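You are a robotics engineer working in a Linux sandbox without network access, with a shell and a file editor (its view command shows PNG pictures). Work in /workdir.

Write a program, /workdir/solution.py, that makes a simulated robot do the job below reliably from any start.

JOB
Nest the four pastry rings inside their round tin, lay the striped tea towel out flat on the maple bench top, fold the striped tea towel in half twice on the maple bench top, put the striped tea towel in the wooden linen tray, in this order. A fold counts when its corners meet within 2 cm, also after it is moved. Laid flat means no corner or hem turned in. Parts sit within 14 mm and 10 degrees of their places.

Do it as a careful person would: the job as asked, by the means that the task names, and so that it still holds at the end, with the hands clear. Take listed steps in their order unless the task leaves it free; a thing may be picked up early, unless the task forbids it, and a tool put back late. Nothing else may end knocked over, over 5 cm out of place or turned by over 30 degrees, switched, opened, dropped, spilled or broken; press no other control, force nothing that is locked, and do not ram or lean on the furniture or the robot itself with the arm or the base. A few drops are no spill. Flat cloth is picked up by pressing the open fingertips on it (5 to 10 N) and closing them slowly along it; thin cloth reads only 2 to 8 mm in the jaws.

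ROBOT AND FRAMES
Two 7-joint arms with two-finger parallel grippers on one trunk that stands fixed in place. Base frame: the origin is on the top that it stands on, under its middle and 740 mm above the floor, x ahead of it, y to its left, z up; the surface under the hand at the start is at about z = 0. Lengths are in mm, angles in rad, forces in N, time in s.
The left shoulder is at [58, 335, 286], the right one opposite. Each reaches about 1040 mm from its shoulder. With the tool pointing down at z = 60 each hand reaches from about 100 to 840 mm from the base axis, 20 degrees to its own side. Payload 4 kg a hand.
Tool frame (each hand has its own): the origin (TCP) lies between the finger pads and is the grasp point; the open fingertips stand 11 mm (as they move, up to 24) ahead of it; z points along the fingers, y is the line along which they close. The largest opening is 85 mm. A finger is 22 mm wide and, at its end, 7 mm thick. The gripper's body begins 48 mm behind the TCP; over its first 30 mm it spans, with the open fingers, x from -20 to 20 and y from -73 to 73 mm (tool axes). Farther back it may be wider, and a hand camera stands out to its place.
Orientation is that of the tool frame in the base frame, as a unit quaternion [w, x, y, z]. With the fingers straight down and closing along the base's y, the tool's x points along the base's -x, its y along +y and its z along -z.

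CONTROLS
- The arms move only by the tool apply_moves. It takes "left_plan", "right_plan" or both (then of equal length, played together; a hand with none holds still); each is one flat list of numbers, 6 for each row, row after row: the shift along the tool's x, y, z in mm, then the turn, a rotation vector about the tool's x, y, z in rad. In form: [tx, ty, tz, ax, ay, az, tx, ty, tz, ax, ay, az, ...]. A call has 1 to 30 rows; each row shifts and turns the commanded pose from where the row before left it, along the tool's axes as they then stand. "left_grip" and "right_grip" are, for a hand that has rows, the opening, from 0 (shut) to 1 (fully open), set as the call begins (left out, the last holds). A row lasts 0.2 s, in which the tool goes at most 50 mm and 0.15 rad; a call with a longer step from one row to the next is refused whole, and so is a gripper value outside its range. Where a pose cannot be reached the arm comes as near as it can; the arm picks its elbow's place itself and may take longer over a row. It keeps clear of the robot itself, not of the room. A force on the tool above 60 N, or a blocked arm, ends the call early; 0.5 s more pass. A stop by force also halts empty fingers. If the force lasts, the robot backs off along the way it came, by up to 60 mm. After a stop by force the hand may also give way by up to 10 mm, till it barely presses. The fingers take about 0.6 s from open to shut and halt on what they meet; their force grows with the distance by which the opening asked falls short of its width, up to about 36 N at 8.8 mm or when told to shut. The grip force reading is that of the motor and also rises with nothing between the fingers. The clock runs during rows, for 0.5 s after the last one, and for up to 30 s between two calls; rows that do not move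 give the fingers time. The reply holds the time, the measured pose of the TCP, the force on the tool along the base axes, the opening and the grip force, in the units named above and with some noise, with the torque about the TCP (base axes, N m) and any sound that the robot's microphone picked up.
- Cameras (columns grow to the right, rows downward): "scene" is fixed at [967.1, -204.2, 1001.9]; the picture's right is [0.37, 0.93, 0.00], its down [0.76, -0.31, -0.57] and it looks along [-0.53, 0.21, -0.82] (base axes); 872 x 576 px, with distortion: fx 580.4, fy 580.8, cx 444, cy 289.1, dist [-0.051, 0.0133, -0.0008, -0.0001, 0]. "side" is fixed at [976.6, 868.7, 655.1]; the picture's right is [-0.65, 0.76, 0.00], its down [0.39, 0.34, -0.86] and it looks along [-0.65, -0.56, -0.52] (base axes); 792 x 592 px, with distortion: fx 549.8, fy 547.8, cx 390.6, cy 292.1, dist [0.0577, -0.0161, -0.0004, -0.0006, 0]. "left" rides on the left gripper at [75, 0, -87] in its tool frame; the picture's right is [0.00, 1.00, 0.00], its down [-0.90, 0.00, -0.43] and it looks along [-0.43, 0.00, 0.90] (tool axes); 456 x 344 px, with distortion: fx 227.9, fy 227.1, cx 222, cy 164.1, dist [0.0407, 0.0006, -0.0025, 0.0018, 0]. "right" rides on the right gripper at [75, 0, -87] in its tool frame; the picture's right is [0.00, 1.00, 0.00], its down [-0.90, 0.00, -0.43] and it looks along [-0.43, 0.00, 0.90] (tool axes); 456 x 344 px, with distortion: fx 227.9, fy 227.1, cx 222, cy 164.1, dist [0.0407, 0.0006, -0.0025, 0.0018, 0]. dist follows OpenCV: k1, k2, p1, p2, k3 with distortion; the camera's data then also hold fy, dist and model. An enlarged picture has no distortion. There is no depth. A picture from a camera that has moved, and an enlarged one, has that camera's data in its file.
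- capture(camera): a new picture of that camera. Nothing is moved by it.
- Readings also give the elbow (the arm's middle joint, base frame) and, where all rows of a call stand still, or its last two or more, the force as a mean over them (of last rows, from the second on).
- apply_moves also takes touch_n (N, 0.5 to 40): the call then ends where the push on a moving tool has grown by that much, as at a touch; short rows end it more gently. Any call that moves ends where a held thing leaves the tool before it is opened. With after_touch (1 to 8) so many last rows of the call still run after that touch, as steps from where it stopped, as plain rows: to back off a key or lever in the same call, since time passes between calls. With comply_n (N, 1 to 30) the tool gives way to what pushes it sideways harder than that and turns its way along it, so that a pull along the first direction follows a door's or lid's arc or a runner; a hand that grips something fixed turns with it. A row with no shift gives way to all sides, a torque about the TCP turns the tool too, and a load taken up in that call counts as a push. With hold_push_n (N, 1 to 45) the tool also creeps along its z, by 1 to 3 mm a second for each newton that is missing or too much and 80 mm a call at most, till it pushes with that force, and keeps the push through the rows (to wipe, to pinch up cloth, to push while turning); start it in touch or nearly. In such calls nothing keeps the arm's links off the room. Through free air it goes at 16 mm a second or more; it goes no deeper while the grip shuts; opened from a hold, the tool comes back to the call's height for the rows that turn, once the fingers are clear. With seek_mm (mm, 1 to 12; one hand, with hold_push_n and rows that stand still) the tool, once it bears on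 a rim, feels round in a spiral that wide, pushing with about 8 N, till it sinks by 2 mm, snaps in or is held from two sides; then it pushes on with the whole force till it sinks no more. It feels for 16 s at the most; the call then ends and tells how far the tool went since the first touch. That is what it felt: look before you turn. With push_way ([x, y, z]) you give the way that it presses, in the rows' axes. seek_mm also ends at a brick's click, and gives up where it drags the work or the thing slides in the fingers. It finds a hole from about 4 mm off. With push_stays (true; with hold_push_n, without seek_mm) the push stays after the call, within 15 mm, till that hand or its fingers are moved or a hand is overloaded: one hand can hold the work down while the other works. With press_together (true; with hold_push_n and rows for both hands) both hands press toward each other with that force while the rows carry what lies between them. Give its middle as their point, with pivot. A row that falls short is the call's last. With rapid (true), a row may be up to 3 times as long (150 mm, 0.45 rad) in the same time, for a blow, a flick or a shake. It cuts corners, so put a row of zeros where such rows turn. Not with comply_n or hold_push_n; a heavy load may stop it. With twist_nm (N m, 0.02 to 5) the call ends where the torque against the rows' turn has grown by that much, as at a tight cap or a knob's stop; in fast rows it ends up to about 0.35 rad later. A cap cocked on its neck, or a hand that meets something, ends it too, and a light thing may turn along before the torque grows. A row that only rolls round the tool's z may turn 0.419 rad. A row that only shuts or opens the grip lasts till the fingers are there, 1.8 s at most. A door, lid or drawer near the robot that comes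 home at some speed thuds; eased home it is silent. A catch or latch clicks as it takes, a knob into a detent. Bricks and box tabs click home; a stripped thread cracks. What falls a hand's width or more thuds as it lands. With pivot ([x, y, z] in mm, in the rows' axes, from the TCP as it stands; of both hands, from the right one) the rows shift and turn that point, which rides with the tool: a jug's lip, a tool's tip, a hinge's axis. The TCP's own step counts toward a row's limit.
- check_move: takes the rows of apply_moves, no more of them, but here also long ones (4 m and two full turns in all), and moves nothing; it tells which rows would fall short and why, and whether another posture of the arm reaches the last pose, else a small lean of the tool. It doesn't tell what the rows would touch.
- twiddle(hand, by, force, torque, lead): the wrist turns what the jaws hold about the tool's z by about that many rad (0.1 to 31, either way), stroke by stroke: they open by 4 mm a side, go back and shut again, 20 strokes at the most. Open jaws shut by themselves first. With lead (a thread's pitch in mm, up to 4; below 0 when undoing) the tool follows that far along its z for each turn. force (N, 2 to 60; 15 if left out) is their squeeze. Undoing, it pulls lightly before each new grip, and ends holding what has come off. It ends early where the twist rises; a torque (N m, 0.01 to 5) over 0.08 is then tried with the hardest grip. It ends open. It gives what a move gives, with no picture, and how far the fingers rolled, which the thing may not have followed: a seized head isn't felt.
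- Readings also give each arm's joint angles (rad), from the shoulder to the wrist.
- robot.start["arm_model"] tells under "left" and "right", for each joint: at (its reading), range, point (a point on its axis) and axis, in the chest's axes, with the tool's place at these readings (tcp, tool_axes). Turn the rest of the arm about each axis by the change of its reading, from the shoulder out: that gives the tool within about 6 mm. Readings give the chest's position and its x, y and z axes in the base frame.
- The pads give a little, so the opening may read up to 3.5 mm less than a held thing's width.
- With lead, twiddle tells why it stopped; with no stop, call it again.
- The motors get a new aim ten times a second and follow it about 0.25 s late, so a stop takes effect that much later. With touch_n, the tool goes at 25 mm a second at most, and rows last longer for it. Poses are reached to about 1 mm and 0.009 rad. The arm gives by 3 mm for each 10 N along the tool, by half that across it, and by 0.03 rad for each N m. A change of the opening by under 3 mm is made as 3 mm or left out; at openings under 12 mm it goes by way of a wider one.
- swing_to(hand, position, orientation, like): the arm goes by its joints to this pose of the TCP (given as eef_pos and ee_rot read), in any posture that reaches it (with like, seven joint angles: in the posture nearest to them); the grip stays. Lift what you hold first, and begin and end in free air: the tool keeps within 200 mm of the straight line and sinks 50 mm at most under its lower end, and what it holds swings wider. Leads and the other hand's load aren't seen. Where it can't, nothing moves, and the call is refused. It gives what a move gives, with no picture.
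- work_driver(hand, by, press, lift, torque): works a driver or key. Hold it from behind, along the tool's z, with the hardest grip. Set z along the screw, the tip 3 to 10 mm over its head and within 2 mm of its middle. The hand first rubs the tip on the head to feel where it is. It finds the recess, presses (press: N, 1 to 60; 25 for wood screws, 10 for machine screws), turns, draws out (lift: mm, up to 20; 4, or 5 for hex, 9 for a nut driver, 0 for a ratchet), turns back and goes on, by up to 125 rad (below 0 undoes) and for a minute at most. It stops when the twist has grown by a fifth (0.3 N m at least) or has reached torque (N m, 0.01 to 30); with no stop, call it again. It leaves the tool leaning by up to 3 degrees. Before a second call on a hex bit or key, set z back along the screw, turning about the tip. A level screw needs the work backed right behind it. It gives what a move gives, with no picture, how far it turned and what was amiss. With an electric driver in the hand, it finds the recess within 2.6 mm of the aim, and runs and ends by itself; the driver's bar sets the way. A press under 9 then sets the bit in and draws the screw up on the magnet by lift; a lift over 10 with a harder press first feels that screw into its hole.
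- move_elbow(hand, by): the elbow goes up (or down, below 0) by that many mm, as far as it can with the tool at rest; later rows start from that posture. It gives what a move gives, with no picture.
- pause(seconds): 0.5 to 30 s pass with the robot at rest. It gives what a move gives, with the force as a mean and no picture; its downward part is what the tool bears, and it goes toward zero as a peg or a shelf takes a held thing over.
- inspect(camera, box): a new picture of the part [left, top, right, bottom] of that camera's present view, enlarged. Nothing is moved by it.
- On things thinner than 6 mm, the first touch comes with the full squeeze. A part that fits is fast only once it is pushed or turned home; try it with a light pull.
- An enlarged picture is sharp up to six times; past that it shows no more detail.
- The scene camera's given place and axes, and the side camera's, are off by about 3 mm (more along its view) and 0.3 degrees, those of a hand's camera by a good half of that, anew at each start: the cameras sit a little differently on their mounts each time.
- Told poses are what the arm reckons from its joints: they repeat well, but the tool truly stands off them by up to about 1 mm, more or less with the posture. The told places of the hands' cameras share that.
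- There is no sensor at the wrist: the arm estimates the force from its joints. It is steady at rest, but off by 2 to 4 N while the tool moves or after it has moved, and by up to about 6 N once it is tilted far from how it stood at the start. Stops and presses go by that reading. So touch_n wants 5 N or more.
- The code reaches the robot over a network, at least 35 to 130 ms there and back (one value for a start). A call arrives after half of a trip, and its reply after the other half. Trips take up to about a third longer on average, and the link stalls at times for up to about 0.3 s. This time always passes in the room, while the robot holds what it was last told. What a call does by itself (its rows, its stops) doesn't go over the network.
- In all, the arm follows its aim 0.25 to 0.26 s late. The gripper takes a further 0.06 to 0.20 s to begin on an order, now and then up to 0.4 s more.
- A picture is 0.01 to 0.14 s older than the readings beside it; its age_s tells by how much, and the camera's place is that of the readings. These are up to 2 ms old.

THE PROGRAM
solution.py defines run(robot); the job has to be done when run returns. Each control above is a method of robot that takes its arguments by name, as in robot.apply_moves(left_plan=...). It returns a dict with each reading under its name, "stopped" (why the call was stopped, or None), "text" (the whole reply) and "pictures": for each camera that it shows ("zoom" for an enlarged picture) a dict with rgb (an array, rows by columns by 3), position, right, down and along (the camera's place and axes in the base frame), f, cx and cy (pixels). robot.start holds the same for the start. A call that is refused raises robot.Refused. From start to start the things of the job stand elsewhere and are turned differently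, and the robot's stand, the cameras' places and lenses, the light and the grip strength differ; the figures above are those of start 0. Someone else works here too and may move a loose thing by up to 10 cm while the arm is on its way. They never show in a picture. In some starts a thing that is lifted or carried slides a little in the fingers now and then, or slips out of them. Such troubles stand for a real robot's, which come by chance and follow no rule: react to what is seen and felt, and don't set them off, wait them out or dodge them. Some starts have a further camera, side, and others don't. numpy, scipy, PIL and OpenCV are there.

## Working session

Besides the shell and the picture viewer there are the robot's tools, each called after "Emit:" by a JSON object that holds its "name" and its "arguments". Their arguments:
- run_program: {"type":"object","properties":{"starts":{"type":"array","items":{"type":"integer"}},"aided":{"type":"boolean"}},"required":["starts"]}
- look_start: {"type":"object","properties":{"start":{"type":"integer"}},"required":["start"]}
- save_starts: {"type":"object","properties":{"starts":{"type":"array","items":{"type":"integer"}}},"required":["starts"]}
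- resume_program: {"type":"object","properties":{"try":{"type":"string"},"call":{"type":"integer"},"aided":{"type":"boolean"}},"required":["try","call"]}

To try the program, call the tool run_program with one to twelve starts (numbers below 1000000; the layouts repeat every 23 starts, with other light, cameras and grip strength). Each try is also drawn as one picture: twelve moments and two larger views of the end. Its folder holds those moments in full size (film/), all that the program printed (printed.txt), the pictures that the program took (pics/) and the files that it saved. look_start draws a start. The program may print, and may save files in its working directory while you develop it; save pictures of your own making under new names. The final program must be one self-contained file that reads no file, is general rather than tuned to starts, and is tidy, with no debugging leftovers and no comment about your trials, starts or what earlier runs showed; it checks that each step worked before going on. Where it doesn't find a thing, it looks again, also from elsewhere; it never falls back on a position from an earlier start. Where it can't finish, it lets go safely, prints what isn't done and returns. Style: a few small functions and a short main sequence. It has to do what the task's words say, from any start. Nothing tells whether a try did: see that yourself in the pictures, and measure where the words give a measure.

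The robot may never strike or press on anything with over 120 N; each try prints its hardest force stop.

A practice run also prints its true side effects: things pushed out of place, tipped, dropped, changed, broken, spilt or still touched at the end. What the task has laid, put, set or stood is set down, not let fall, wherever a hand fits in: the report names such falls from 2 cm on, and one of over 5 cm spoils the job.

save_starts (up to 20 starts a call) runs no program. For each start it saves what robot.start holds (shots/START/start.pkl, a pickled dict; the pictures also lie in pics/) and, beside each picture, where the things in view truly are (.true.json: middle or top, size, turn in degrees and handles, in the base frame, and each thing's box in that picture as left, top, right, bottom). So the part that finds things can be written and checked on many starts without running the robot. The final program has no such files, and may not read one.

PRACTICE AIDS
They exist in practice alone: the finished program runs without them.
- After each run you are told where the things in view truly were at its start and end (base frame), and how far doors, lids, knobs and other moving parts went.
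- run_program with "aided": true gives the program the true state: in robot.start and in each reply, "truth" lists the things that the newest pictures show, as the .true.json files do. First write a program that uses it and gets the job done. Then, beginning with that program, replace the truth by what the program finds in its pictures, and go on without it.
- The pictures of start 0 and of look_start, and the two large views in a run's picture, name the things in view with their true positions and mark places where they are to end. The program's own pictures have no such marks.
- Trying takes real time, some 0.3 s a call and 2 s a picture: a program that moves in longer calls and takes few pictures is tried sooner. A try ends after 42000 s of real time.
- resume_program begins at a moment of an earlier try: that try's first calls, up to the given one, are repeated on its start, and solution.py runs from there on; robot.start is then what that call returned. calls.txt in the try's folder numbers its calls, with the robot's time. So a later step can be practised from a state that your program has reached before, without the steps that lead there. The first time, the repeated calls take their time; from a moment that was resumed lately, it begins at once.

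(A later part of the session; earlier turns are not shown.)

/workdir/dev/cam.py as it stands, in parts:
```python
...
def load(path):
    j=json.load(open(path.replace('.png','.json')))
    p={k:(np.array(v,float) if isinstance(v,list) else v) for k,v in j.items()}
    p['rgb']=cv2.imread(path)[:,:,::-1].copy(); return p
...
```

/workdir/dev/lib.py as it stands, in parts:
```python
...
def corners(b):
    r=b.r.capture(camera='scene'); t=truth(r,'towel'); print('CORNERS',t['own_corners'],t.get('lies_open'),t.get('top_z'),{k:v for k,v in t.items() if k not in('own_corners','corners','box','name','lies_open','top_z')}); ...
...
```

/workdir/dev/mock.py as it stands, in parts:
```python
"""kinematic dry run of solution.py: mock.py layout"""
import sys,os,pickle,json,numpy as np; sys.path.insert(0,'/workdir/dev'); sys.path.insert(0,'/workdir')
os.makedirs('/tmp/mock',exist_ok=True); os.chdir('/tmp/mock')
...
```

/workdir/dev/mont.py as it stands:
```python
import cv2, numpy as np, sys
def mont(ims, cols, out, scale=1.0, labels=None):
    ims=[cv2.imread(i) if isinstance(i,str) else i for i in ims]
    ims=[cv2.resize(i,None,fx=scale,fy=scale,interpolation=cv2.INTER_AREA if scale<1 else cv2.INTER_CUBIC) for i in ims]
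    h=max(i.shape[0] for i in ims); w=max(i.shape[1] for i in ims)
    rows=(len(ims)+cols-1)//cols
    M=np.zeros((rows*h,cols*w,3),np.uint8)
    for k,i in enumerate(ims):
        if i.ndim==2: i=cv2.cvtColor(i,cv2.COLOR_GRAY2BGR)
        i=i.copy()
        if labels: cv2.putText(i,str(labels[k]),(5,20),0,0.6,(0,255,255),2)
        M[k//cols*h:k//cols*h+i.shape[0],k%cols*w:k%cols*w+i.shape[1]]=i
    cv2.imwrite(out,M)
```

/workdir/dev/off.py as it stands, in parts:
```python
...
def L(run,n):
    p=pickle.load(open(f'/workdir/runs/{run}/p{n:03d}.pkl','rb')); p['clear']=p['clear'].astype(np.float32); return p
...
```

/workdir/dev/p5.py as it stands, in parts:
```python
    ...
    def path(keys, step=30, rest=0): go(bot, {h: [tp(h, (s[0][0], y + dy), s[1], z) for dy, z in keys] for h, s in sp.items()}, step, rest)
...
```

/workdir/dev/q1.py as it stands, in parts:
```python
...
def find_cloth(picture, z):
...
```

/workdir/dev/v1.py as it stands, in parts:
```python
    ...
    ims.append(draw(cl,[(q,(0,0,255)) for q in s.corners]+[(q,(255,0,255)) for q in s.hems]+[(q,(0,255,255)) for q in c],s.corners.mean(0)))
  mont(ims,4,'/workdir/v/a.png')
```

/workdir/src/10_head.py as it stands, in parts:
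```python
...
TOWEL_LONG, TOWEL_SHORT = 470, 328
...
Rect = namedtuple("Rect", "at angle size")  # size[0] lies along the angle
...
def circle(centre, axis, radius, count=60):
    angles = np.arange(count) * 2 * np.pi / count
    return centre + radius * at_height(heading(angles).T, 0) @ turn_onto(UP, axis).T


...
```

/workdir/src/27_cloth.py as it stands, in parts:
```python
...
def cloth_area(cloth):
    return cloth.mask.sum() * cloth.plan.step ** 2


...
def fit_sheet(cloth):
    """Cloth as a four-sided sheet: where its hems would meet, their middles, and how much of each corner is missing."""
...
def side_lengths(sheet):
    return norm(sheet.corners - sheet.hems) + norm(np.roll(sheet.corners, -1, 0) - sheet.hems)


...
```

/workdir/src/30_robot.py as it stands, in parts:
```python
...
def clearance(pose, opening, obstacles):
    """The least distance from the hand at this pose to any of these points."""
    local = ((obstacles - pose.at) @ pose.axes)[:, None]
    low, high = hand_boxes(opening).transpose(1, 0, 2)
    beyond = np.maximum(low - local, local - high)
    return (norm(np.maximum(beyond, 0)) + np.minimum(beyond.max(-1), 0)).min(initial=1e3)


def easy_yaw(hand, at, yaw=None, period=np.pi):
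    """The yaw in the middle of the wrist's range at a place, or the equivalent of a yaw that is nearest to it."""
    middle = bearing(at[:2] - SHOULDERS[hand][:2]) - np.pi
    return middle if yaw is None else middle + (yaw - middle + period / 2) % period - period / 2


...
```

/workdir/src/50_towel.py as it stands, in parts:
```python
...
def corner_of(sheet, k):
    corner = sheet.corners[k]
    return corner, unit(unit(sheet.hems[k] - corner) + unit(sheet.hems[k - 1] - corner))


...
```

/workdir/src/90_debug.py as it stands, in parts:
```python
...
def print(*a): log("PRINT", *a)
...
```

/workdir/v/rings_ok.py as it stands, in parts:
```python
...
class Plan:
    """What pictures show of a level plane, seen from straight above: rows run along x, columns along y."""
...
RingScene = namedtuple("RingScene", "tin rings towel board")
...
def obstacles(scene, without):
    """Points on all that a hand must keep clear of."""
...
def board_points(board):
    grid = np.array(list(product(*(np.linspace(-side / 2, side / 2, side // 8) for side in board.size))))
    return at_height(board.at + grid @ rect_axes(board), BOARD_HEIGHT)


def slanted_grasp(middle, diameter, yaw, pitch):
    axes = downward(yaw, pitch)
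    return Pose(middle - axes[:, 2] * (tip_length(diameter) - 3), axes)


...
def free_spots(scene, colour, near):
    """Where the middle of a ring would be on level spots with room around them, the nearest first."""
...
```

```bash
cd /workdir; ls runs/019_start0 | grep -v pkl; head -c 600 runs/019_start0/calls.txt; cat dev/off.py; python3 - <<'E'
import pickle,numpy as np
s=pickle.load(open('/workdir/shots/0/start.pkl','rb'))
for h in ('left','right'):
    m=s['arm_model'][h]
    print(h, m if not isinstance(m,dict) else {k:(v if k!='joints' else '') for k,v in m.items()})
    for j in m['joints']: print(j)
print([k for k in s])
E
```

```text
calls.txt
film
film.png
log.txt
pics
printed.txt
solution.py
1 5.4 s apply_moves
2 5.6 s capture
3 5.7 s inspect
4 5.9 s capture
5 6.0 s inspect
6 9.0 s apply_moves
7 10.6 s apply_moves
8 10.8 s capture
9 10.9 s inspect
10 13.2 s apply_moves
11 13.4 s inspect
12 14.7 s apply_moves
13 14.8 s inspect
14 16.8 s apply_moves
15 17.0 s inspect
16 18.2 s apply_moves
17 18.4 s inspect
18 20.4 s apply_moves
19 22.0 s apply_moves
20 23.6 s apply_moves
21 24.7 s apply_moves
22 25.7 s apply_moves
23 25.9 s inspect
24 26.0 s inspect
25 27.7 s apply_moves
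26 28.5 s apply_moves
27 30.4 s apply_moves
28 31.2 s apply_moves
29 32.7 s apply_moves
30 34.6 s apply_moves
31 import glob,pickle,sys
exec(''.join(open(f).read() for f in sorted(glob.glob('/workdir/src/[1-8]*.py'))))
from mont import mont
def prep(p,wood=None):
    if wood is None:
        g=np.array([(x,y,0) for x in range(270,560,10) for y in range(-400,600,10)],float)
        u=project(p,g).astype(int); u=u[(u[:,0]>=0)&(u[:,0]<456)&(u[:,1]>=0)&(u[:,1]<190)]
        wood=np.median(p['rgb'][u[:,1],u[:,0]],0).astype(np.float32)
    p['wood']=wood; p['clear']=np.ones(p['rgb'].shape[:2],np.float32)
    if 'dist' in p and p['rgb'].shape[1]==456: p['clear'][192:]=0
    return p
def L(run,n):
    p=pickle.load(open(f'/workdir/runs/{run}/p{n:03d}.pkl','rb')); p['clear']=p['clear'].astype(np.float32); return p
def bgr(p): return p['rgb'][...,::-1].copy()
def dots(im,p,pts,c=(0,255,255),r=1):
    for u in project(p,pts).reshape(-1,2): cv2.circle(im,tuple(np.round(u).astype(int)),r,c,-1)
    return im
left {'at': [-0.46234, 0.40212, 0.30823, 1.43012, -0.1227, 1.32872, -2.3637], 'range': [[-3.05433, 3.05433], [-2.19911, 2.19911], [-3.05433, 3.05433], [0.03491, 2.53073], [-3.05433, 3.05433], [-2.04204, 2.04204], [-3.05433, 3.05433]], 'point': [[60.0, 330.0, -128.3], [57.6, 334.8, 0.0], [128.4, 377.2, 193.6], [206.4, 409.3, 386.5], [355.0, 546.6, 335.6], [428.4, 618.5, 310.2], [428.5, 618.3, 142.7]], 'axis': [[0.0, 0.0, -1.0], [-0.4461, 0.895, 0.0], [0.3503, 0.1746, 0.9202], [-0.675, 0.7282, 0.1187], [0.6921, 0.6806, -0.2403], [-0.7012, 0.713, -0.0001], [-0.0003, -0.0004, -1.0]], 'slides': [False, False, False, False, False, False, False], 'tcp': [428.5, 618.3, 0.7], 'tool_axes': [[-1.0, 0.0008, 0.0003], [0.0008, 1.0, -0.0004], [-0.0003, -0.0004, -1.0]]}Traceback (most recent call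 last):
  File "<stdin>", line 6, in <module>
KeyError: 'joints'
```

```bash
cd /workdir; cat > dev/pc.py <<'E'
"""plan-view crops of the four fitted corners: pc.py out run:n,n ..."""
import sys; sys.path.insert(0,'/workdir/dev')
from off import *
ims=[]
for a in sys.argv[2:]:
    run,ns=a.split(':')
    for n in map(int,ns.split(',')):
        p=L(run,n); cl=find_cloth(p,2); s=fit_sheet(cl)
        print(run,n,'area %.2f'%(cloth_area(cl)/TOWEL_LONG/TOWEL_SHORT),s.missing.round(),side_lengths(s).round(),s.corners.round().tolist())
        for k,c in enumerate(s.corners):
            m=c+25*corner_of(s,k)[1]
            pl=Plan([p],m-60,m+60,2,0.55); im=(pl.rgb*p['wood']).clip(0,255).astype(np.uint8)[::-1,::-1,::-1].copy()[:216,:216]
            u=((m+60-c)/0.55)[::-1].astype(int); cv2.circle(im,tuple(u.tolist()),2,(0,0,255),-1)
            cv2.putText(im,f"{run.split('start')[1]}:{n}.{k}",(3,14),0,0.5,(0,255,255),1); ims.append(im)
mont(ims,8,'/workdir/v/'+sys.argv[1]+'.png')
E
python3 dev/pc.py a 019_start0:187,212,262,401 019_start8:203,228,253,278 019_start10:191,216,241 019_start17:210,237,262
```

```text
019_start0 187 area 0.96 [ 0. 27.  8. 10.] [311. 430. 324. 470.] [[541.0, 363.0], [233.0, 329.0], [217.0, -101.0], [541.0, -107.0]]
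019_start0 212 area 1.01 [ 5.  1.  6. 11.] [330. 473. 330. 471.] [[577.0, 349.0], [246.0, 347.0], [246.0, -126.0], [576.0, -122.0]]
019_start0 262 area 1.00 [ 4.  2.  5. 12.] [315. 473. 338. 472.] [[576.0, 334.0], [262.0, 348.0], [239.0, -125.0], [576.0, -138.0]]
019_start0 401 area 1.02 [0. 2. 2. 7.] [330. 473. 333. 470.] [[576.0, 345.0], [246.0, 349.0], [244.0, -124.0], [576.0, -125.0]]
019_start8 203 area 0.92 [ 2. 19.  5.  3.] [329. 435. 278. 468.] [[536.0, 281.0], [210.0, 250.0], [250.0, -183.0], [528.0, -187.0]]
019_start8 228 area 0.93 [ 0. 21.  3.  0.] [336. 468. 291. 439.] [[564.0, 309.0], [228.0, 298.0], [288.0, -166.0], [577.0, -130.0]]
019_start8 253 area 0.97 [1. 7. 4. 2.] [329. 475. 300. 465.] [[577.0, 297.0], [248.0, 285.0], [277.0, -189.0], [576.0, -168.0]]
019_start8 278 area 0.92 [ 7. 19.  4. 14.] [331. 460. 295. 443.] [[550.0, 320.0], [222.0, 294.0], [284.0, -161.0], [576.0, -121.0]]
019_start10 191 area 0.95 [ 2. 16.  3.  0.] [326. 424. 294. 468.] [[536.0, 376.0], [214.0, 342.0], [234.0, -81.0], [529.0, -92.0]]
019_start10 216 area 0.97 [ 0.  4.  6. 12.] [290. 473. 340. 469.] [[576.0, 337.0], [288.0, 369.0], [238.0, -101.0], [576.0, -132.0]]
019_start10 241 area 0.97 [ 0.  4.  6. 12.] [300. 470. 336. 464.] [[576.0, 345.0], [278.0, 370.0], [241.0, -99.0], [576.0, -119.0]]
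019_start17 210 area 0.92 [ 1. 28. 21.  3.] [311. 431. 301. 471.] [[548.0, 268.0], [239.0, 241.0], [239.0, -190.0], [540.0, -203.0]]
019_start17 237 area 0.97 [4. 5. 3. 4.] [322. 469. 314. 475.] [[576.0, 274.0], [255.0, 266.0], [263.0, -203.0], [577.0, -201.0]]
019_start17 262 area 0.89 [5. 8. 3. 0.] [324. 469. 254. 477.] [[576.0, 310.0], [256.0, 263.0], [325.0, -201.0], [576.0, -167.0]]
```

View /workdir/v/a.png

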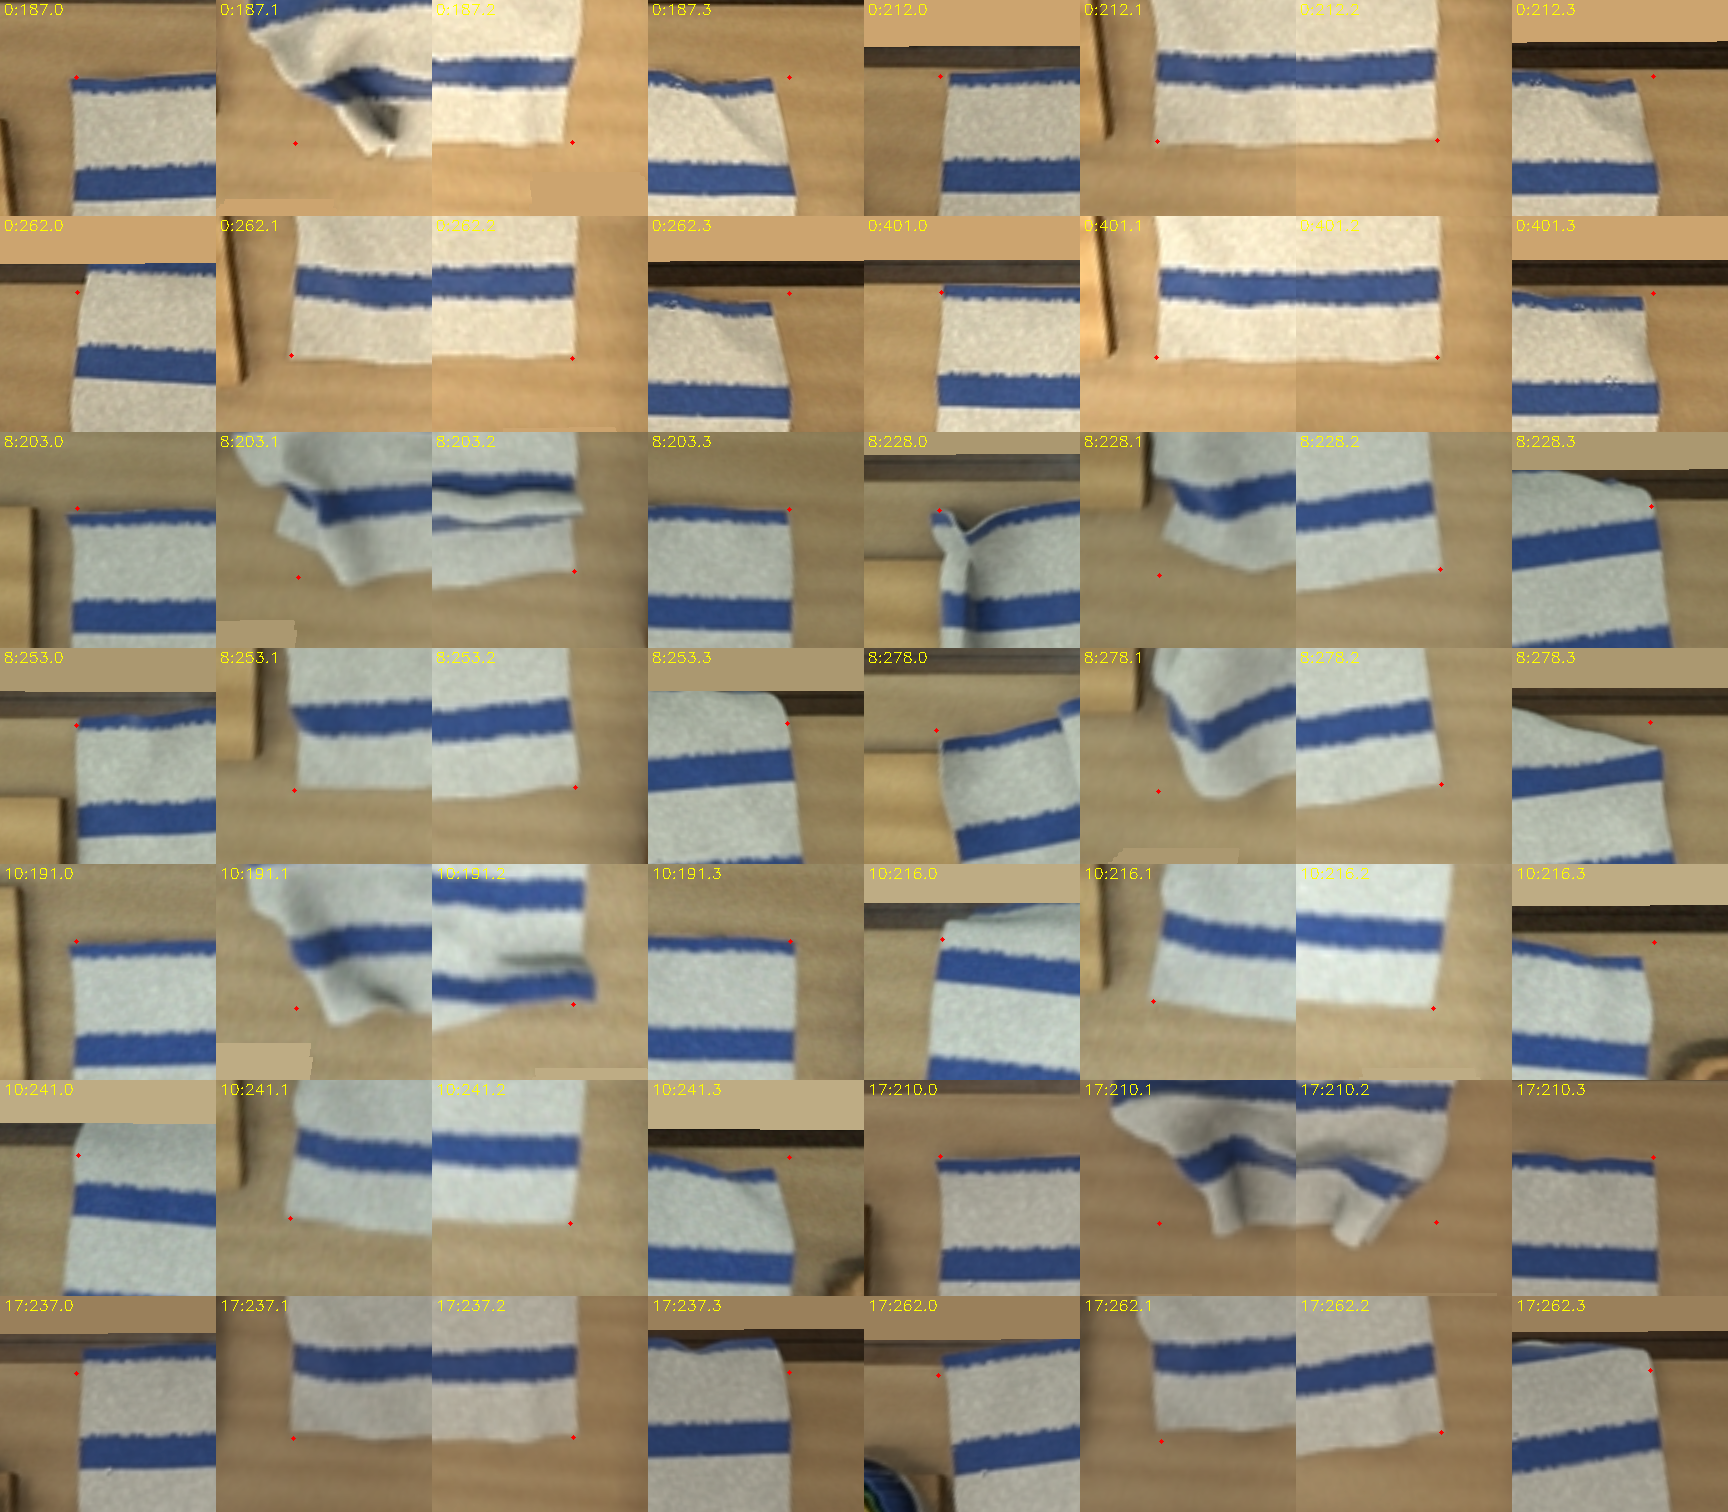

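```bash
cd /workdir; for s in 4 11; do echo == $s; grep -v "   mv" runs/019_start$s/log.txt | grep -E "PRINT|< fit|stand_up|level_tin|< ring_in" | cut -c1-170 | head -34; done
```

```text
== 4
[13|14] < fit_level_tin R([491.0, 570.4, 24.0] t0) TRUE None
[13|14] < ring_in_tin None TRUE None
[13|14] < fit_level_tin R([490.5, 569.4, 14.0] t0) TRUE None
[13|14] < ring_in_tin None TRUE None
[13|14] < fit_tin R([490.9, 570.2, 22.9] t2) TRUE None
[17|18] < fit_ring R([337.5, 591.1, 23.2] t2) TRUE None
[23|25] < fit_level_tin R([491.9, 570.7, 24.0] t0) TRUE None
[39|44] < fit_level_tin R([491.8, 570.2, 24.0] t0) TRUE None
[39|44] < ring_in_tin R([492.8, 571.3, 26.5] t0) TRUE None
[39|44] < ring_in_tin None TRUE None
[43|48] < fit_ring R([434.8, 312.7, 11.9] t1) TRUE None
[49|57] < fit_level_tin R([491.4, 570.5, 24.0] t0) TRUE None
[49|57] < ring_in_tin R([493.0, 571.0, 26.5] t0) TRUE None
[63|74] PRINT Trying again: a thing is not where it was
[68|80] PRINT Trying again: a thing is not where it was
[73|87] PRINT Trying again: a thing is not where it was
[78|92] PRINT Trying again: a thing is not where it was
[83|96] PRINT Trying again: a thing is not where it was
[88|101] PRINT Trying again: a thing is not where it was
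[93|108] PRINT Trying again: a thing is not where it was
[98|114] PRINT Trying again: a thing is not where it was
[103|120] PRINT Trying again: a thing is not where it was
[108|126] PRINT Trying again: a thing is not where it was
[113|133] PRINT Trying again: a thing is not where it was
[118|138] PRINT Trying again: a thing is not where it was
[123|144] PRINT Trying again: a thing is not where it was
[128|149] PRINT Trying again: a thing is not where it was
== 11
[13|14] < fit_level_tin R([509.9, 375.9, 24.0] t0) TRUE None
[13|14] < ring_in_tin None TRUE None
[13|14] < fit_level_tin R([509.0, 374.9, 14.0] t0) TRUE None
[13|14] < ring_in_tin None TRUE None
[13|14] < fit_tin R([509.8, 375.6, 23.0] t1) TRUE None
[17|17] < fit_ring R([447.6, 524.7, 15.1] t88) TRUE None
[17|17] > stand_up  [[509.8, 375.6],{red:[452.8, 513.6],yellow:[357.5, 248.9],green:[308.8, 449.0],blue:[453.6, 203.8]},[],Rect([406.0, 390.0] 0.0 [270, 190])] red R([447
[18|17] !  stand_up there is no room to stand the red ring up
[18|17] PRINT Trying again: there is no room to stand the red ring up
[27|28] < fit_level_tin R([510.2, 375.6, 24.0] t0) TRUE None
[27|28] < ring_in_tin None TRUE None
[27|28] < fit_level_tin R([509.1, 374.9, 14.0] t0) TRUE None
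[27|28] < ring_in_tin None TRUE None
[27|28] < fit_tin R([510.1, 375.4, 23.4] t1) TRUE None
[31|31] < fit_ring R([447.6, 524.8, 14.7] t87) TRUE None
[31|31] > stand_up  [[510.1, 375.4],{red:[453.1, 513.4],yellow:[357.0, 248.0],green:[309.0, 448.9],blue:[453.8, 203.7]},[],Rect([406.0, 389.0] 0.0 [270, 190])] red R([447
[32|31] !  stand_up there is no room to stand the red ring up
[32|31] PRINT Trying again: there is no room to stand the red ring up
[39|40] < fit_level_tin R([509.9, 375.6, 24.0] t0) TRUE None
[39|40] < ring_in_tin None TRUE None
[39|40] < fit_level_tin R([508.9, 375.1, 14.0] t0) TRUE None
[39|40] < ring_in_tin None TRUE None
[39|40] < fit_tin R([509.9, 375.5, 23.0] t1) TRUE None
[43|45] < fit_ring R([447.7, 524.7, 14.8] t87) TRUE None
[43|45] > stand_up  [[509.9, 375.5],{red:[452.9, 513.5],yellow:[356.8, 248.1],green:[308.8, 449.0],blue:[453.6, 203.8]},[],Rect([406.0, 390.0] 0.0 [270, 190])] red R([447
[44|45] !  stand_up there is no room to stand the red ring up
[44|45] PRINT Trying again: there is no room to stand the red ring up
[51|54] < fit_level_tin R([510.1, 375.8, 24.0] t0) TRUE None
[51|54] < ring_in_tin None TRUE None
[51|54] < fit_level_tin R([509.0, 375.2, 14.0] t0) TRUE None
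[51|54] < ring_in_tin None TRUE None
[51|54] < fit_tin R([510.0, 375.5, 23.3] t1) TRUE None
[55|58] < fit_ring R([447.4, 524.2, 13.8] t87) TRUE None
[55|58] > stand_up  [[510.0, 375.5],{red:[453.0, 513.5],yellow:[356.9, 248.1],green:[309.0, 449.0],blue:[454.0, 203.5]},[],Rect([406.0, 390.0] 0.0 [270, 190])] red R([447
```

```bash
cd /workdir; cat src/25_finders.py
```

```text
def find_wooden(plan, tint, size, contrast):
    """A wooden rectangle on the bench, told from it by a tint that is higher by about `contrast`."""
    wood = plan.seen & ~plan.morph(plan.masks["thing"], cv2.MORPH_DILATE, 4) & (plan.points[..., 0] < BENCH_FRONT)
    feature = np.where(wood, np.clip(tint / contrast, -0.5, 1.5) - 0.5, 0).astype(np.float32)
    rect, score = fit_rect(plan, feature, size, 4, 5)
    return rect if score > 0.3 else None


def find_board(pictures):
    plan = Plan(pictures, (120, 100), (620, 800), BOARD_HEIGHT)
    _, red, yellow = tints(plan.rgb, 1.0)
    return find_wooden(plan, red + yellow, BOARD_SIZE, 0.12)


def find_tray(pictures):
    plan = Plan(pictures, (40, -620), (620, 160), TRAY_HEIGHT)
    return find_wooden(plan, tints(plan.rgb, 1.0)[1], TRAY_SIZE, 0.1)


def find_tin(plan):
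    """The middle of the one round patch of the tin's size that has grey in it and wood around it."""
    def share(mask, inner, outer):
        span = np.arange(-outer, outer + 1, plan.step)
        radius = np.hypot(*np.meshgrid(span, span))
        kernel = ((radius >= inner) & (radius <= outer)).astype(np.float32)
        return cv2.filter2D(mask.astype(np.float32), -1, kernel / kernel.sum(), borderType=cv2.BORDER_CONSTANT)

    thing, grey = plan.masks["thing"], plan.masks["grey"]
    score = (share(thing, 0, 34) + np.minimum(share(grey, 0, 36), 0.2) - share(grey, 42, 50)
             - 0.3 * share(thing, 38, 46))
    return plan.peak(score) if score.max() > 0.75 else None


def towel_mask(plan, tin=None):
    """The largest patch of white and blue on the bench."""
    cloth = (plan.masks["grey"] | plan.masks["blue"]) & plan.seen
    if tin is not None:
        cloth &= norm(plan.points - tin[:2]) > TIN_DIAMETER / 2 + 10
    labels, count = ndimage.label(plan.morph(cloth, cv2.MORPH_OPEN, 4))
    if not count:
        return np.zeros_like(cloth)
    blue, white = (ndimage.sum(plan.masks[c], labels, range(1, count + 1)) for c in ("blue", "grey"))
    body = labels == 1 + np.argmax(np.minimum(3 * blue, white))
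    return ndimage.binary_fill_holes(cloth & plan.morph(body, cv2.MORPH_DILATE, 6))


def find_ring(plan, colour, towel):
    """The rough middle of a ring; the towel's stripes don't count as the blue one."""
    mask = plan.masks[colour] & plan.seen & (plan.points[..., 0] < BENCH_FRONT + 20)
    if colour == "blue":
        white = plan.morph(plan.masks["grey"] & towel, cv2.MORPH_OPEN, 4)
        mask &= ~plan.morph(white, cv2.MORPH_DILATE, 14)
    radius = RINGS[colour] / 2
    amount = cv2.filter2D(mask.astype(np.float32), -1, disc((radius + 8) / plan.step).astype(np.float32))
    if amount.max() * plan.step ** 2 < 5 * radius:
        return None
    near = plan.points[mask & (norm(plan.points - plan.peak(amount)) < radius + 14)]
    return np.array(cv2.minEnclosingCircle(near.astype(np.float32))[0])


def hull_mask(shape, pixels):
    mask = np.zeros(shape, np.uint8)
    if len(pixels) > 2:
        cv2.fillConvexPoly(mask, cv2.convexHull(np.round(np.clip(pixels, -3e3, 3e3) * 16).astype(np.int32)), 1, shift=4)
    return mask > 0


def ring_outline(picture, ring, diameter):
    """The points of a ring that bound its silhouette in a picture."""
    camera = picture["position"]
    axis = ring.axis if ring.axis @ (camera - ring.at) > 0 else -ring.axis
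    ends = [ring.at + side * axis * RING_HEIGHT / 2 for side in (1, -1)]
    near, far = (circle(end, axis, diameter / 2 - 0.3) for end in ends)
    facing = np.sum((near - ends[0]) * (camera - near), -1) > 0
    sides = [np.linspace(near[i], far[i], 8) for i in np.flatnonzero(facing != np.roll(facing, 1))]
    return np.concatenate([near[~facing], far[facing]] + sides)


def tin_outline(picture, tin, diameter):
    return circle(tin.at, tin.axis, diameter / 2 - 1.0, 90)


def outline_field(picture, mask, outline, margin):
    """The outline's points that are in view, and each pixel's distance in mm from the edge of the mask near them."""
    scale = norm(outline.mean(0) - picture["position"]) / picture["f"]
    near = edge_distance(hull_mask(mask.shape, project(picture, outline))) * scale < margin
    body = hull_mask(mask.shape, np.argwhere(morph(mask & near, cv2.MORPH_OPEN, 1))[:, ::-1])
    return picture, outline[sample(picture["clear"], project(picture, outline)) > 0.99], edge_distance(body) * scale


def fit_round(views, found, outline_of, diameter):
    """Shift and lean a round thing until its outline lies on those of the masks; also gives the share that does."""
    for margin, softness in ((16, 5.0), (10, 2.0), (4, 0.7), (3, 0.7)):
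        start, sides = found, turn_onto(UP, found.axis)[:, :2] / 20
        fields = [outline_field(picture, mask, outline_of(picture, start, diameter), margin) for picture, mask in views]

        def misses(change):
            turn = turned(sides @ change[3:])
            gaps = [sample(field, project(picture, start.at + change[:3] + (points - start.at) @ turn.T), 20.0)
                    for picture, points, field in fields]
            return np.concatenate(gaps + [change * softness * [0.05, 0.05, 0.1, 0.1, 0.1]])

        fit = least_squares(misses, np.zeros(5), loss="cauchy", f_scale=softness, max_nfev=20)
        found = Round(start.at + fit.x[:3], turned(sides @ fit.x[3:]) @ start.axis)
    agreement = np.sum(np.exp(-fit.fun[:-5] ** 2 / 2)) / max(len(fit.fun) - 5, 25)
    return Round(found.at, found.axis if found.axis[2] >= 0 else -found.axis), agreement


def ring_view(picture, colour, at):
    """A picture with the towel counted as hiding things, and the mask of a ring near this place."""
    masks, light = colours(picture["rgb"], picture["wood"]), tints(picture["rgb"], picture["wood"])[0]
    millimetre = picture["f"] / norm(at - picture["position"])
    white = morph(masks["grey"] & (light > -0.45), cv2.MORPH_OPEN, 3 * millimetre)
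    towel = morph(morph(white, cv2.MORPH_CLOSE, 14 * millimetre), cv2.MORPH_DILATE, 3 * millimetre)
    mask = masks[colour] | (masks["grey"] & (light < -0.6) & (colour == "blue"))
    return dict(picture, clear=picture["clear"] * ~towel), mask & ~towel


def ring_top(ring):
    return ring.at + ring.axis * RING_HEIGHT / 2


def rim_shine(picture, mask, at):
    """For each pixel, how much it stands out as a thin bright line within a ring's mask, from 0 to 1."""
    millimetre = picture["f"] / norm(at - picture["position"])
    light = tints(picture["rgb"], picture["wood"])[0]
    light = np.where(mask, light, -4).astype(np.float32)
    ridge = cv2.morphologyEx(light, cv2.MORPH_TOPHAT, disc(1.5 * millimetre))
    return picture, cv2.GaussianBlur(ridge.clip(0, 0.4) / 0.4, (0, 0), 0.9 * millimetre)


def shine_on(shines, points):
    return np.concatenate([sample(shine, project(picture, points)) for picture, shine in shines], -1)


def fit_rim(views, ring, diameter):
    """Shift and lean a standing ring until its top edge lies on the bright line in the pictures."""
    shines, sides = [rim_shine(*view, ring.at) for view in views], turn_onto(UP, ring.axis)[:, :2] / 20

    def changed(change):
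        axis = turned(sides @ change[3:]) @ ring.axis
        return Round(ring_top(ring) + change[:3] - axis * RING_HEIGHT / 2, axis)

    def dullness(change):
        trial = changed(change)
        return -np.sqrt(shine_on(shines, circle(ring_top(trial), trial.axis, diameter / 2 - RIM_INSET, 90)) + 0.1).mean()

    return changed(minimize(dullness, np.zeros(5), method="Powell", options={"xtol": 0.01, "ftol": 1e-5}).x)


def fit_ring(pictures, colour, guesses):
    views = [ring_view(picture, colour, guesses[0].at) for picture in pictures]
    fits = [fit_round(views, guess, ring_outline, RINGS[colour]) for guess in guesses]
    ring, agreement = max(fits, key=lambda fit: fit[1])
    if agreement < 0.6:
        return None
    return fit_rim(views, ring, RINGS[colour]) if tilt(ring.axis) < 0.8 else ring


def ring_in_tin(pictures, tin, colour):
    """A ring as it stands upright on the tin's floor, if it does."""
    top = tin.at + (TIN_FLOOR - TIN_HEIGHT + RING_HEIGHT) * UP
    shines = [rim_shine(picture, colours(picture["rgb"], picture["wood"])[colour], top) for picture in pictures]
    span = np.arange(-1, 1.01, 0.025) * (TIN_DIAMETER - RINGS[colour]) / 2
    tops = top + at_height(np.array(list(product(span, span))), 0)
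    shine = shine_on(shines, tops[:, None] + circle(0 * UP, UP, RINGS[colour] / 2 - RIM_INSET))
    best = np.argmax(np.sqrt(shine + 0.1).mean(-1))
    return Round(tops[best] - RING_HEIGHT / 2 * UP, UP) if np.mean(shine[best] > 0.12) > 0.8 else None


def slid_down(picture, colour, ring):
    """How far a held ring hangs below where it should be, by the near edge of its lower end."""
    foot, radius = ring.at - ring.axis * RING_HEIGHT / 2, RINGS[colour] / 2 - 0.9
    edge = circle(foot, ring.axis, radius)
    edge = edge[(edge - foot) @ unit(at_height(picture["position"] - foot, 0)) > 0.7 * radius]
    field, drops = edge_distance(colours(picture["rgb"], picture["wood"])[colour]), np.arange(-3, 14, 0.5)
    misses = np.abs(np.median(sample(field, project(picture, edge - drops[:, None, None] * UP), 99), -1))
    return drops[np.argmin(misses)] if misses.min() < 2 else 0.0


def fit_tin(pictures, guess):
    """The empty tin, level or not."""
    views = [(picture, colours(picture["rgb"], picture["wood"])["thing"]) for picture in pictures]
    tin, agreement = fit_round(views, guess, tin_outline, TIN_DIAMETER)
    return tin if agreement > 0.6 else None


def fit_level_tin(picture, near):
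    """A level tin by the step in colour at its outer edge, which shows also where it mirrors the rings."""
    layers = tints(picture["rgb"], picture["wood"])
    for reach in (12, 1.5):
        span = np.linspace(-reach, reach, 25)
        middles = near + at_height(np.array(list(product(span, span))), 0)
        inside, outside = (project(picture, middles[:, None] + circle(0 * UP, UP, TIN_DIAMETER / 2 + grow))
                           for grow in (-1.7, 0.3))
        step = sum(np.abs(sample(layer, inside) - sample(layer, outside)) for layer in layers)
        wood = np.abs(sample(layers[1], outside)) + np.abs(sample(layers[2], outside)) < 0.3
        score = (np.minimum(step, 0.4) / 0.4 * wood).mean(-1)
        near = middles[np.argmax(score)]
    return Round(near, UP) if score.max() > 0.5 else None


def ring_guesses(xy):
    """A ring standing or lying at about this place."""
    axes = [UP] + [at_height(heading(a), 0) for a in np.arange(4) * np.pi / 4]
    return [Round(at_height(xy, 20), axis) for axis in axes]
```

```bash
cd /workdir; sed -n '/^\[58|/,/^\[69|/p' runs/019_start4/log.txt | cut -c1-250; ls runs/019_start4 | head -30 | tr '\n' ' '; python3 dev/tm.py a 3 560 019_start4:58,60,62,63 019_start11:9,15 2>&1 | tail -1
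```

```text
[58|68]    mv l[491, 572, 115] F[1, 0, -1] w50.5/0.1 3
[58|68] < set_down True
[58|68] < lower_into_tin True
[58|68] > survey_rings  green
[59|69]    mv l[491, 571, 120] F[1, 0, -1] w50.5/0.1 1
[60|71]    mv l[299, 639, 330] F[0, 0, 0] w85.2/0.0 7
[61|71] < survey_rings [[482.0, 572.0],{red:[469.7, 581.0],yellow:[483.5, 567.5],green:[271.2, 456.4],blue:[360.0, 468.1]},arr(799, 2),Rect([402.0, 494.0] 0.0 [270, 190])]
[62|74]    mv l[435, 544, 160] F[0, 1, 0] w85.2/0.1 6
[63|74] PRINT Trying again: a thing is not where it was
[63|74] > let_go 
[64|75]    mv l[435, 544, 160] F[-1, 1, 0] w85.2/0.0 1
[64|75] > survey_rings  green
[65|77]    mv l[300, 640, 329] F[-2, -1, 1] w85.2/0.1 5
[66|77] < survey_rings [[482.0, 572.0],{red:[469.7, 581.0],yellow:[483.5, 567.5],green:[271.2, 456.4],blue:[360.0, 468.1]},arr(801, 2),Rect([402.0, 494.0] 0.0 [270, 190])]
[67|80]    mv l[433, 545, 161] F[2, 0, 2] w85.2/0.2 6
[68|80] PRINT Trying again: a thing is not where it was
[68|80] > let_go 
[69|81]    mv l[433, 545, 161] F[2, 0, 2] w85.2/0.0 1
calls.txt film film.png log.txt p003.pkl p005.pkl p009.pkl p011.pkl p013.pkl p015.pkl p017.pkl p023.pkl p024.pkl p035.pkl p037.pkl p039.pkl p041.pkl p043.pkl p049.pkl p050.pkl p061.pkl p063.pkl p066.pkl p068.pkl p071.pkl p073.pkl p076.pkl p078.pkl p081.pkl p083.pkl FileNotFoundError: [Errno 2] No such file or directory: '/workdir/runs/019_start4/p058.pkl'
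```

```bash
cd /workdir; python3 dev/tm.py a 3 520 019_start4:61,63,68 019_start11:9,15,17; python3 - <<'E'
import sys; sys.path.insert(0,'/workdir/dev')
from off import *
for n in (37,63,68,73):
    p=L('019_start4',n); at=np.array([482.,572]); plan=Plan([p],at-70,at+70,22,1.0)
    def share(mask, inner, outer):
        span = np.arange(-outer, outer + 1, plan.step)
        radius = np.hypot(*np.meshgrid(span, span))
        kernel = ((radius >= inner) & (radius <= outer)).astype(np.float32)
        return cv2.filter2D(mask.astype(np.float32), -1, kernel / kernel.sum(), borderType=cv2.BORDER_CONSTANT)
    thing, grey = plan.masks["thing"], plan.masks["grey"]
    parts=[share(thing, 0, 34), np.minimum(share(grey, 0, 36), 0.2), - share(grey, 42, 50), - 0.3 * share(thing, 38, 46)]
    s=sum(parts); i=np.unravel_index(s.argmax(),s.shape); print(n,s.max(),[round(float(q[i]),2) for q in parts],plan.points[i])
E
```

```text
37 0.9387587 [0.74, 0.2, -0.0, -0.0] [491. 569.]
63 0.6918621 [0.49, 0.2, 0.0, 0.0] [490. 568.]
68 0.68993104 [0.49, 0.2, 0.0, 0.0] [490. 568.]
73 0.68496555 [0.48, 0.2, -0.0, -0.0] [490. 568.]
```

View /workdir/v/a.png

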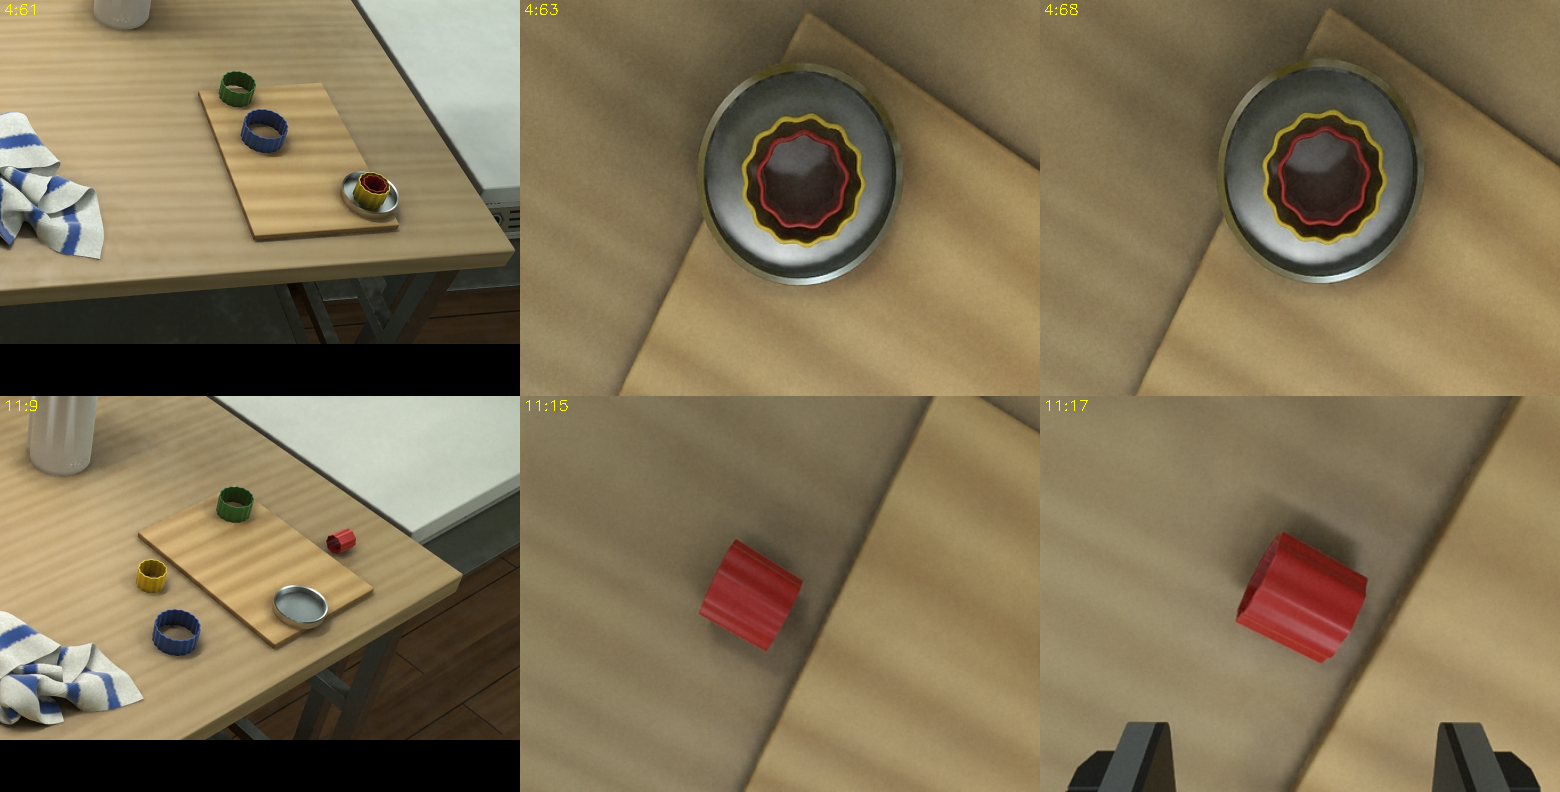

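```bash
cd /workdir; grep -m1 "> stand_up" runs/019_start11/log.txt; python3 - <<'E'
import sys; sys.path.insert(0,'/workdir/dev')
from off import *
sc=RingScene(np.array([509.8,375.6]),{'red':np.array([452.8,513.6]),'yellow':np.array([357.5,248.9]),'green':np.array([308.8,449.]),'blue':np.array([453.6,203.8])},np.zeros((0,2)),Rect(np.array([406.,390]),0.0,(270,190)))
others=obstacles(sc,'red'); avoid=np.concatenate([others,board_points(sc.board)])
sp=free_spots(sc,'red',np.array([447.6,524.7,15])); print(len(sp))
for spot in sp[:24:2]:
    print(spot.round(), [(round(clearance(p,40,avoid)),round(clearance(p,40,others))) for p in [slanted_grasp(spot,30,easy_yaw('left',spot)+t,np.pi/2-.6) for t in (0,-.7,.7,-1.4,1.4)]])
E
grep -l "> stand_up" runs/*/log.txt
```

```text
[17|17] > stand_up  [[509.8, 375.6],{red:[452.8, 513.6],yellow:[357.5, 248.9],green:[308.8, 449.0],blue:[453.6, 203.8]},[],Rect([406.0, 390.0] 0.0 [270, 190])] red R([447.6, 524.7, 15.1] t88)
25
[448. 445.  24.] [(4, 11), (4, 10), (4, 4), (4, 46), (4, 4)]
[468. 445.  24.] [(4, 17), (4, 21), (0, 0), (4, 39), (2, 2)]
[388. 445.  24.] [(-3, -3), (-2, -2), (-6, -6), (-9, -9), (5, 19)]
[428. 425.  24.] [(3, 3), (3, 3), (4, 21), (4, 24), (1, 1)]
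[388. 425.  24.] [(-6, -6), (2, 2), (3, 3), (-8, -8), (4, 29)]
[408. 405.  24.] [(3, 3), (3, 3), (4, 27), (4, 7), (4, 14)]
[428. 385.  24.] [(5, 14), (5, 12), (4, 21), (4, 19), (4, 4)]
[408. 385.  24.] [(4, 10), (3, 3), (4, 16), (4, 4), (4, 16)]
[368. 385.  24.] [(-2, -2), (2, 2), (4, 18), (1, 1), (4, 16)]
[408. 365.  24.] [(4, 24), (4, 9), (5, 6), (4, 7), (4, 6)]
[348. 385.  24.] [(-5, -5), (-8, -8), (4, 21), (-3, -3), (4, 16)]
[328. 385.  24.] [(-1, -1), (-11, -11), (4, 16), (-5, -5), (4, 16)]
runs/009_start0/log.txt
runs/009_start14/log.txt
runs/009_start7/log.txt
runs/011_start16/log.txt
runs/011_start5/log.txt
runs/011_start6/log.txt
runs/011_start7/log.txt
runs/012_start7/log.txt
runs/019_start11/log.txt
```

```bash
cd /workdir; sed -n '/^\[401|/,/^\[418|/p' runs/019_start0/log.txt | cut -c1-120; sed -n '/^\[213|/,/^\[222|/p' runs/019_start0/log.txt | cut -c1-120; python3 - <<'E'
import json
t=json.load(open('/workdir/shots/0/pics/000_scene.true.json')) if __import__('os').path.exists('/workdir/shots/0/pics/000_scene.true.json') else None
import glob; print(glob.glob('/workdir/shots/0/*'),glob.glob('/workdir/shots/0/pics/*'))
if t:
  for o in t if isinstance(t,list) else t['things']:
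    if 'towel' in o['name']: print(o)
E
```

```text
[401|692] SEEN ? TypeError("'NoneType' object is not subscriptable")
[401|692] STAGE flat
[401|692] > fold  [[[576.5, 344.6], [246.5, 349.0], [244.0, -123.7], [576.5, -125.0]],[[411.5, 348.1], [246.5, 112.6], [
[402|698]    mv l[562, 110, 33] F[1, 1, 0] w55.9/0.0 r[265, 112, 31] F[-1, 2, 0] w56.4/0.0 16 stops so far: 1, the harde
[403|700]    mv l[563, 109, 21] F[-2, 2, 9] w56.4/1.4 r[266, 112, 21] F[-1, 0, 8] w56.4/1.0 6 stops so far: 1, the harde
[404|702]    mv l[564, 110, 23] F[0, 2, 8] w47.2/2.2 r[266, 112, 23] F[-1, -2, 10] w47.2/2.6 1 stops so far: 1, the hard
[405|703]    mv l[565, 109, 24] F[1, 1, 10] w37.5/2.0 r[266, 112, 24] F[0, -1, 10] w38.1/2.0 1 stops so far: 1, the hard
[406|704]    mv l[565, 110, 25] F[1, 1, 8] w28.1/2.0 r[266, 114, 25] F[0, 1, 9] w28.4/1.4 1 stops so far: 1, the hardest
[407|705]    mv l[565, 110, 26] F[1, 1, 8] w19.2/2.9 r[266, 113, 26] F[0, 1, 8] w18.9/1.4 1 stops so far: 1, the hardest
[408|706]    mv l[565, 110, 26] F[0, 1, 8] w10.5/8.7 r[266, 113, 26] F[0, 2, 9] w12.4/12.0 1 stops so far: 1, the hardes
[409|707]    mv l[564, 110, 26] F[2, 1, 2] w9.7/5.5 r[265, 112, 26] F[-1, 2, 0] w11.9/11.8 1 stops so far: 1, the hardes
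[410|709]    mv l[564, 110, 27] F[1, 2, 3] w7.3/27.4 r[265, 112, 26] F[-1, 2, -1] w10.5/33.1 1 stops so far: 1, the hard
[411|715]    mv l[564, 110, 27] F[1, 1, 0] w12.4/0.3 r[265, 112, 26] F[-2, 2, -1] w15.7/0.1 1 stops so far: 1, the harde
[412|721]    mv l[564, 110, 29] F[0, 2, 1] w3.5/3.7 r[265, 112, 26] F[0, 1, -1] w10.5/32.9 1 stops so far: 1, the hardes
[413|726]    mv l[564, 110, 28] F[0, 1, 0] w9.2/0.1 r[265, 112, 26] F[0, 1, -2] w15.1/0.3 1 stops so far: 1, the hardest
[414|732]    mv l[564, 110, 28] F[0, 1, 0] w2.7/16.2 r[266, 113, 28] F[0, 3, 3] w2.7/14.4 1 stops so far: 1, the hardest
[415|734]    mv l[563, 111, 44] F[0, 0, 0] w2.7/15.6 r[266, 112, 46] F[1, 2, -1] w2.7/14.4 1 stops so far: 1, the hardes
[415|734] PINCH l10>2.7/16 r12>2.7/14
[416|736]    mv l[561, 109, 188] F[0, 1, 0] w2.7/16.3 r[262, 113, 188] F[0, 1, -2] w2.7/14.9 5 stops so far: 1, the hard
[417|739]    mv l[552, -82, 280] F[1, 1, -1] w2.7/15.6 r[255, -82, 279] F[0, 1, 1] w2.7/14.6 11 stops so far: 1, the har
[418|739] Traceback (most recent call last):
[213|315]    mv l[549, 320, 33] F[-1, 0, 1] w56.4/0.0 r[545, -93, 30] F[0, -1, 0] w55.9/0.1 13
[214|317]    mv l[550, 320, 21] F[-1, 2, 8] w56.7/2.0 r[546, -92, 21] F[-2, -1, 8] w56.4/1.7 6
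[215|318]    mv l[550, 319, 22] F[0, 1, 8] w47.5/2.3 r[546, -92, 23] F[-1, 1, 11] w47.2/2.3 1
[216|319]    mv l[550, 317, 24] F[-1, -1, 11] w38.3/2.6 r[548, -92, 24] F[2, 2, 10] w38.1/2.2 1
[217|320]    mv l[550, 317, 25] F[-1, -3, 9] w26.7/2.6 r[546, -89, 25] F[-1, 3, 9] w28.4/2.6 1
[218|321]    mv l[550, 317, 26] F[0, -2, 8] w17.3/2.0 r[546, -91, 26] F[1, 3, 8] w16.5/1.4 1
[219|322]    mv l[550, 317, 26] F[-1, -1, 8] w7.3/2.5 r[546, -91, 26] F[0, 2, 9] w9.2/1.8 1
[220|323]    mv l[549, 320, 26] F[1, -1, 0] w6.8/0.4 r[545, -92, 26] F[1, 2, 2] w8.9/0.6 1
[221|329]    mv l[549, 320, 26] F[1, -1, 0] w2.4/30.6 r[545, -92, 26] F[0, 2, 2] w2.7/18.1 1
[222|330]    mv l[549, 320, 46] F[0, 0, -1] w2.4/31.2 r[545, -93, 45] F[0, 2, 0] w2.7/18.0 1
['/workdir/shots/0/start.pkl', '/workdir/shots/0/pics'] ['/workdir/shots/0/pics/000_scene.png', '/workdir/shots/0/pics/000_left.json', '/workdir/shots/0/pics/000_left.png', '/workdir/shots/0/pics/000_side.true.json', '/workdir/shots/0/pics/000_scene.json', '/workdir/shots/0/pics/000_scene.true.json', '/workdir/shots/0/pics/000_right.true.json', '/workdir/shots/0/pics/000_right.png', '/workdir/shots/0/pics/000_left.true.json', '/workdir/shots/0/pics/000_side.json', '/workdir/shots/0/pics/000_right.json', '/workdir/shots/0/pics/000_side.png']
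{'name': 'striped tea towel', 'centre': [318.0, 198.0, 26.0], 'corners': [[450.0, 309.0, 1.0], [422.0, 319.0, 2.0], [211.0, 177.0, 6.0], [217.0, 121.0, 1.0]], 'top_z': 70.0, 'own_corners': [[311.0, 229.0, 1.0], [217.0, 121.0, 1.0], [327.0, 126.0, 35.0], [450.0, 309.0, 1.0]], 'lies_open': 0.2, 'box': [455, 224, 582, 303]}
```

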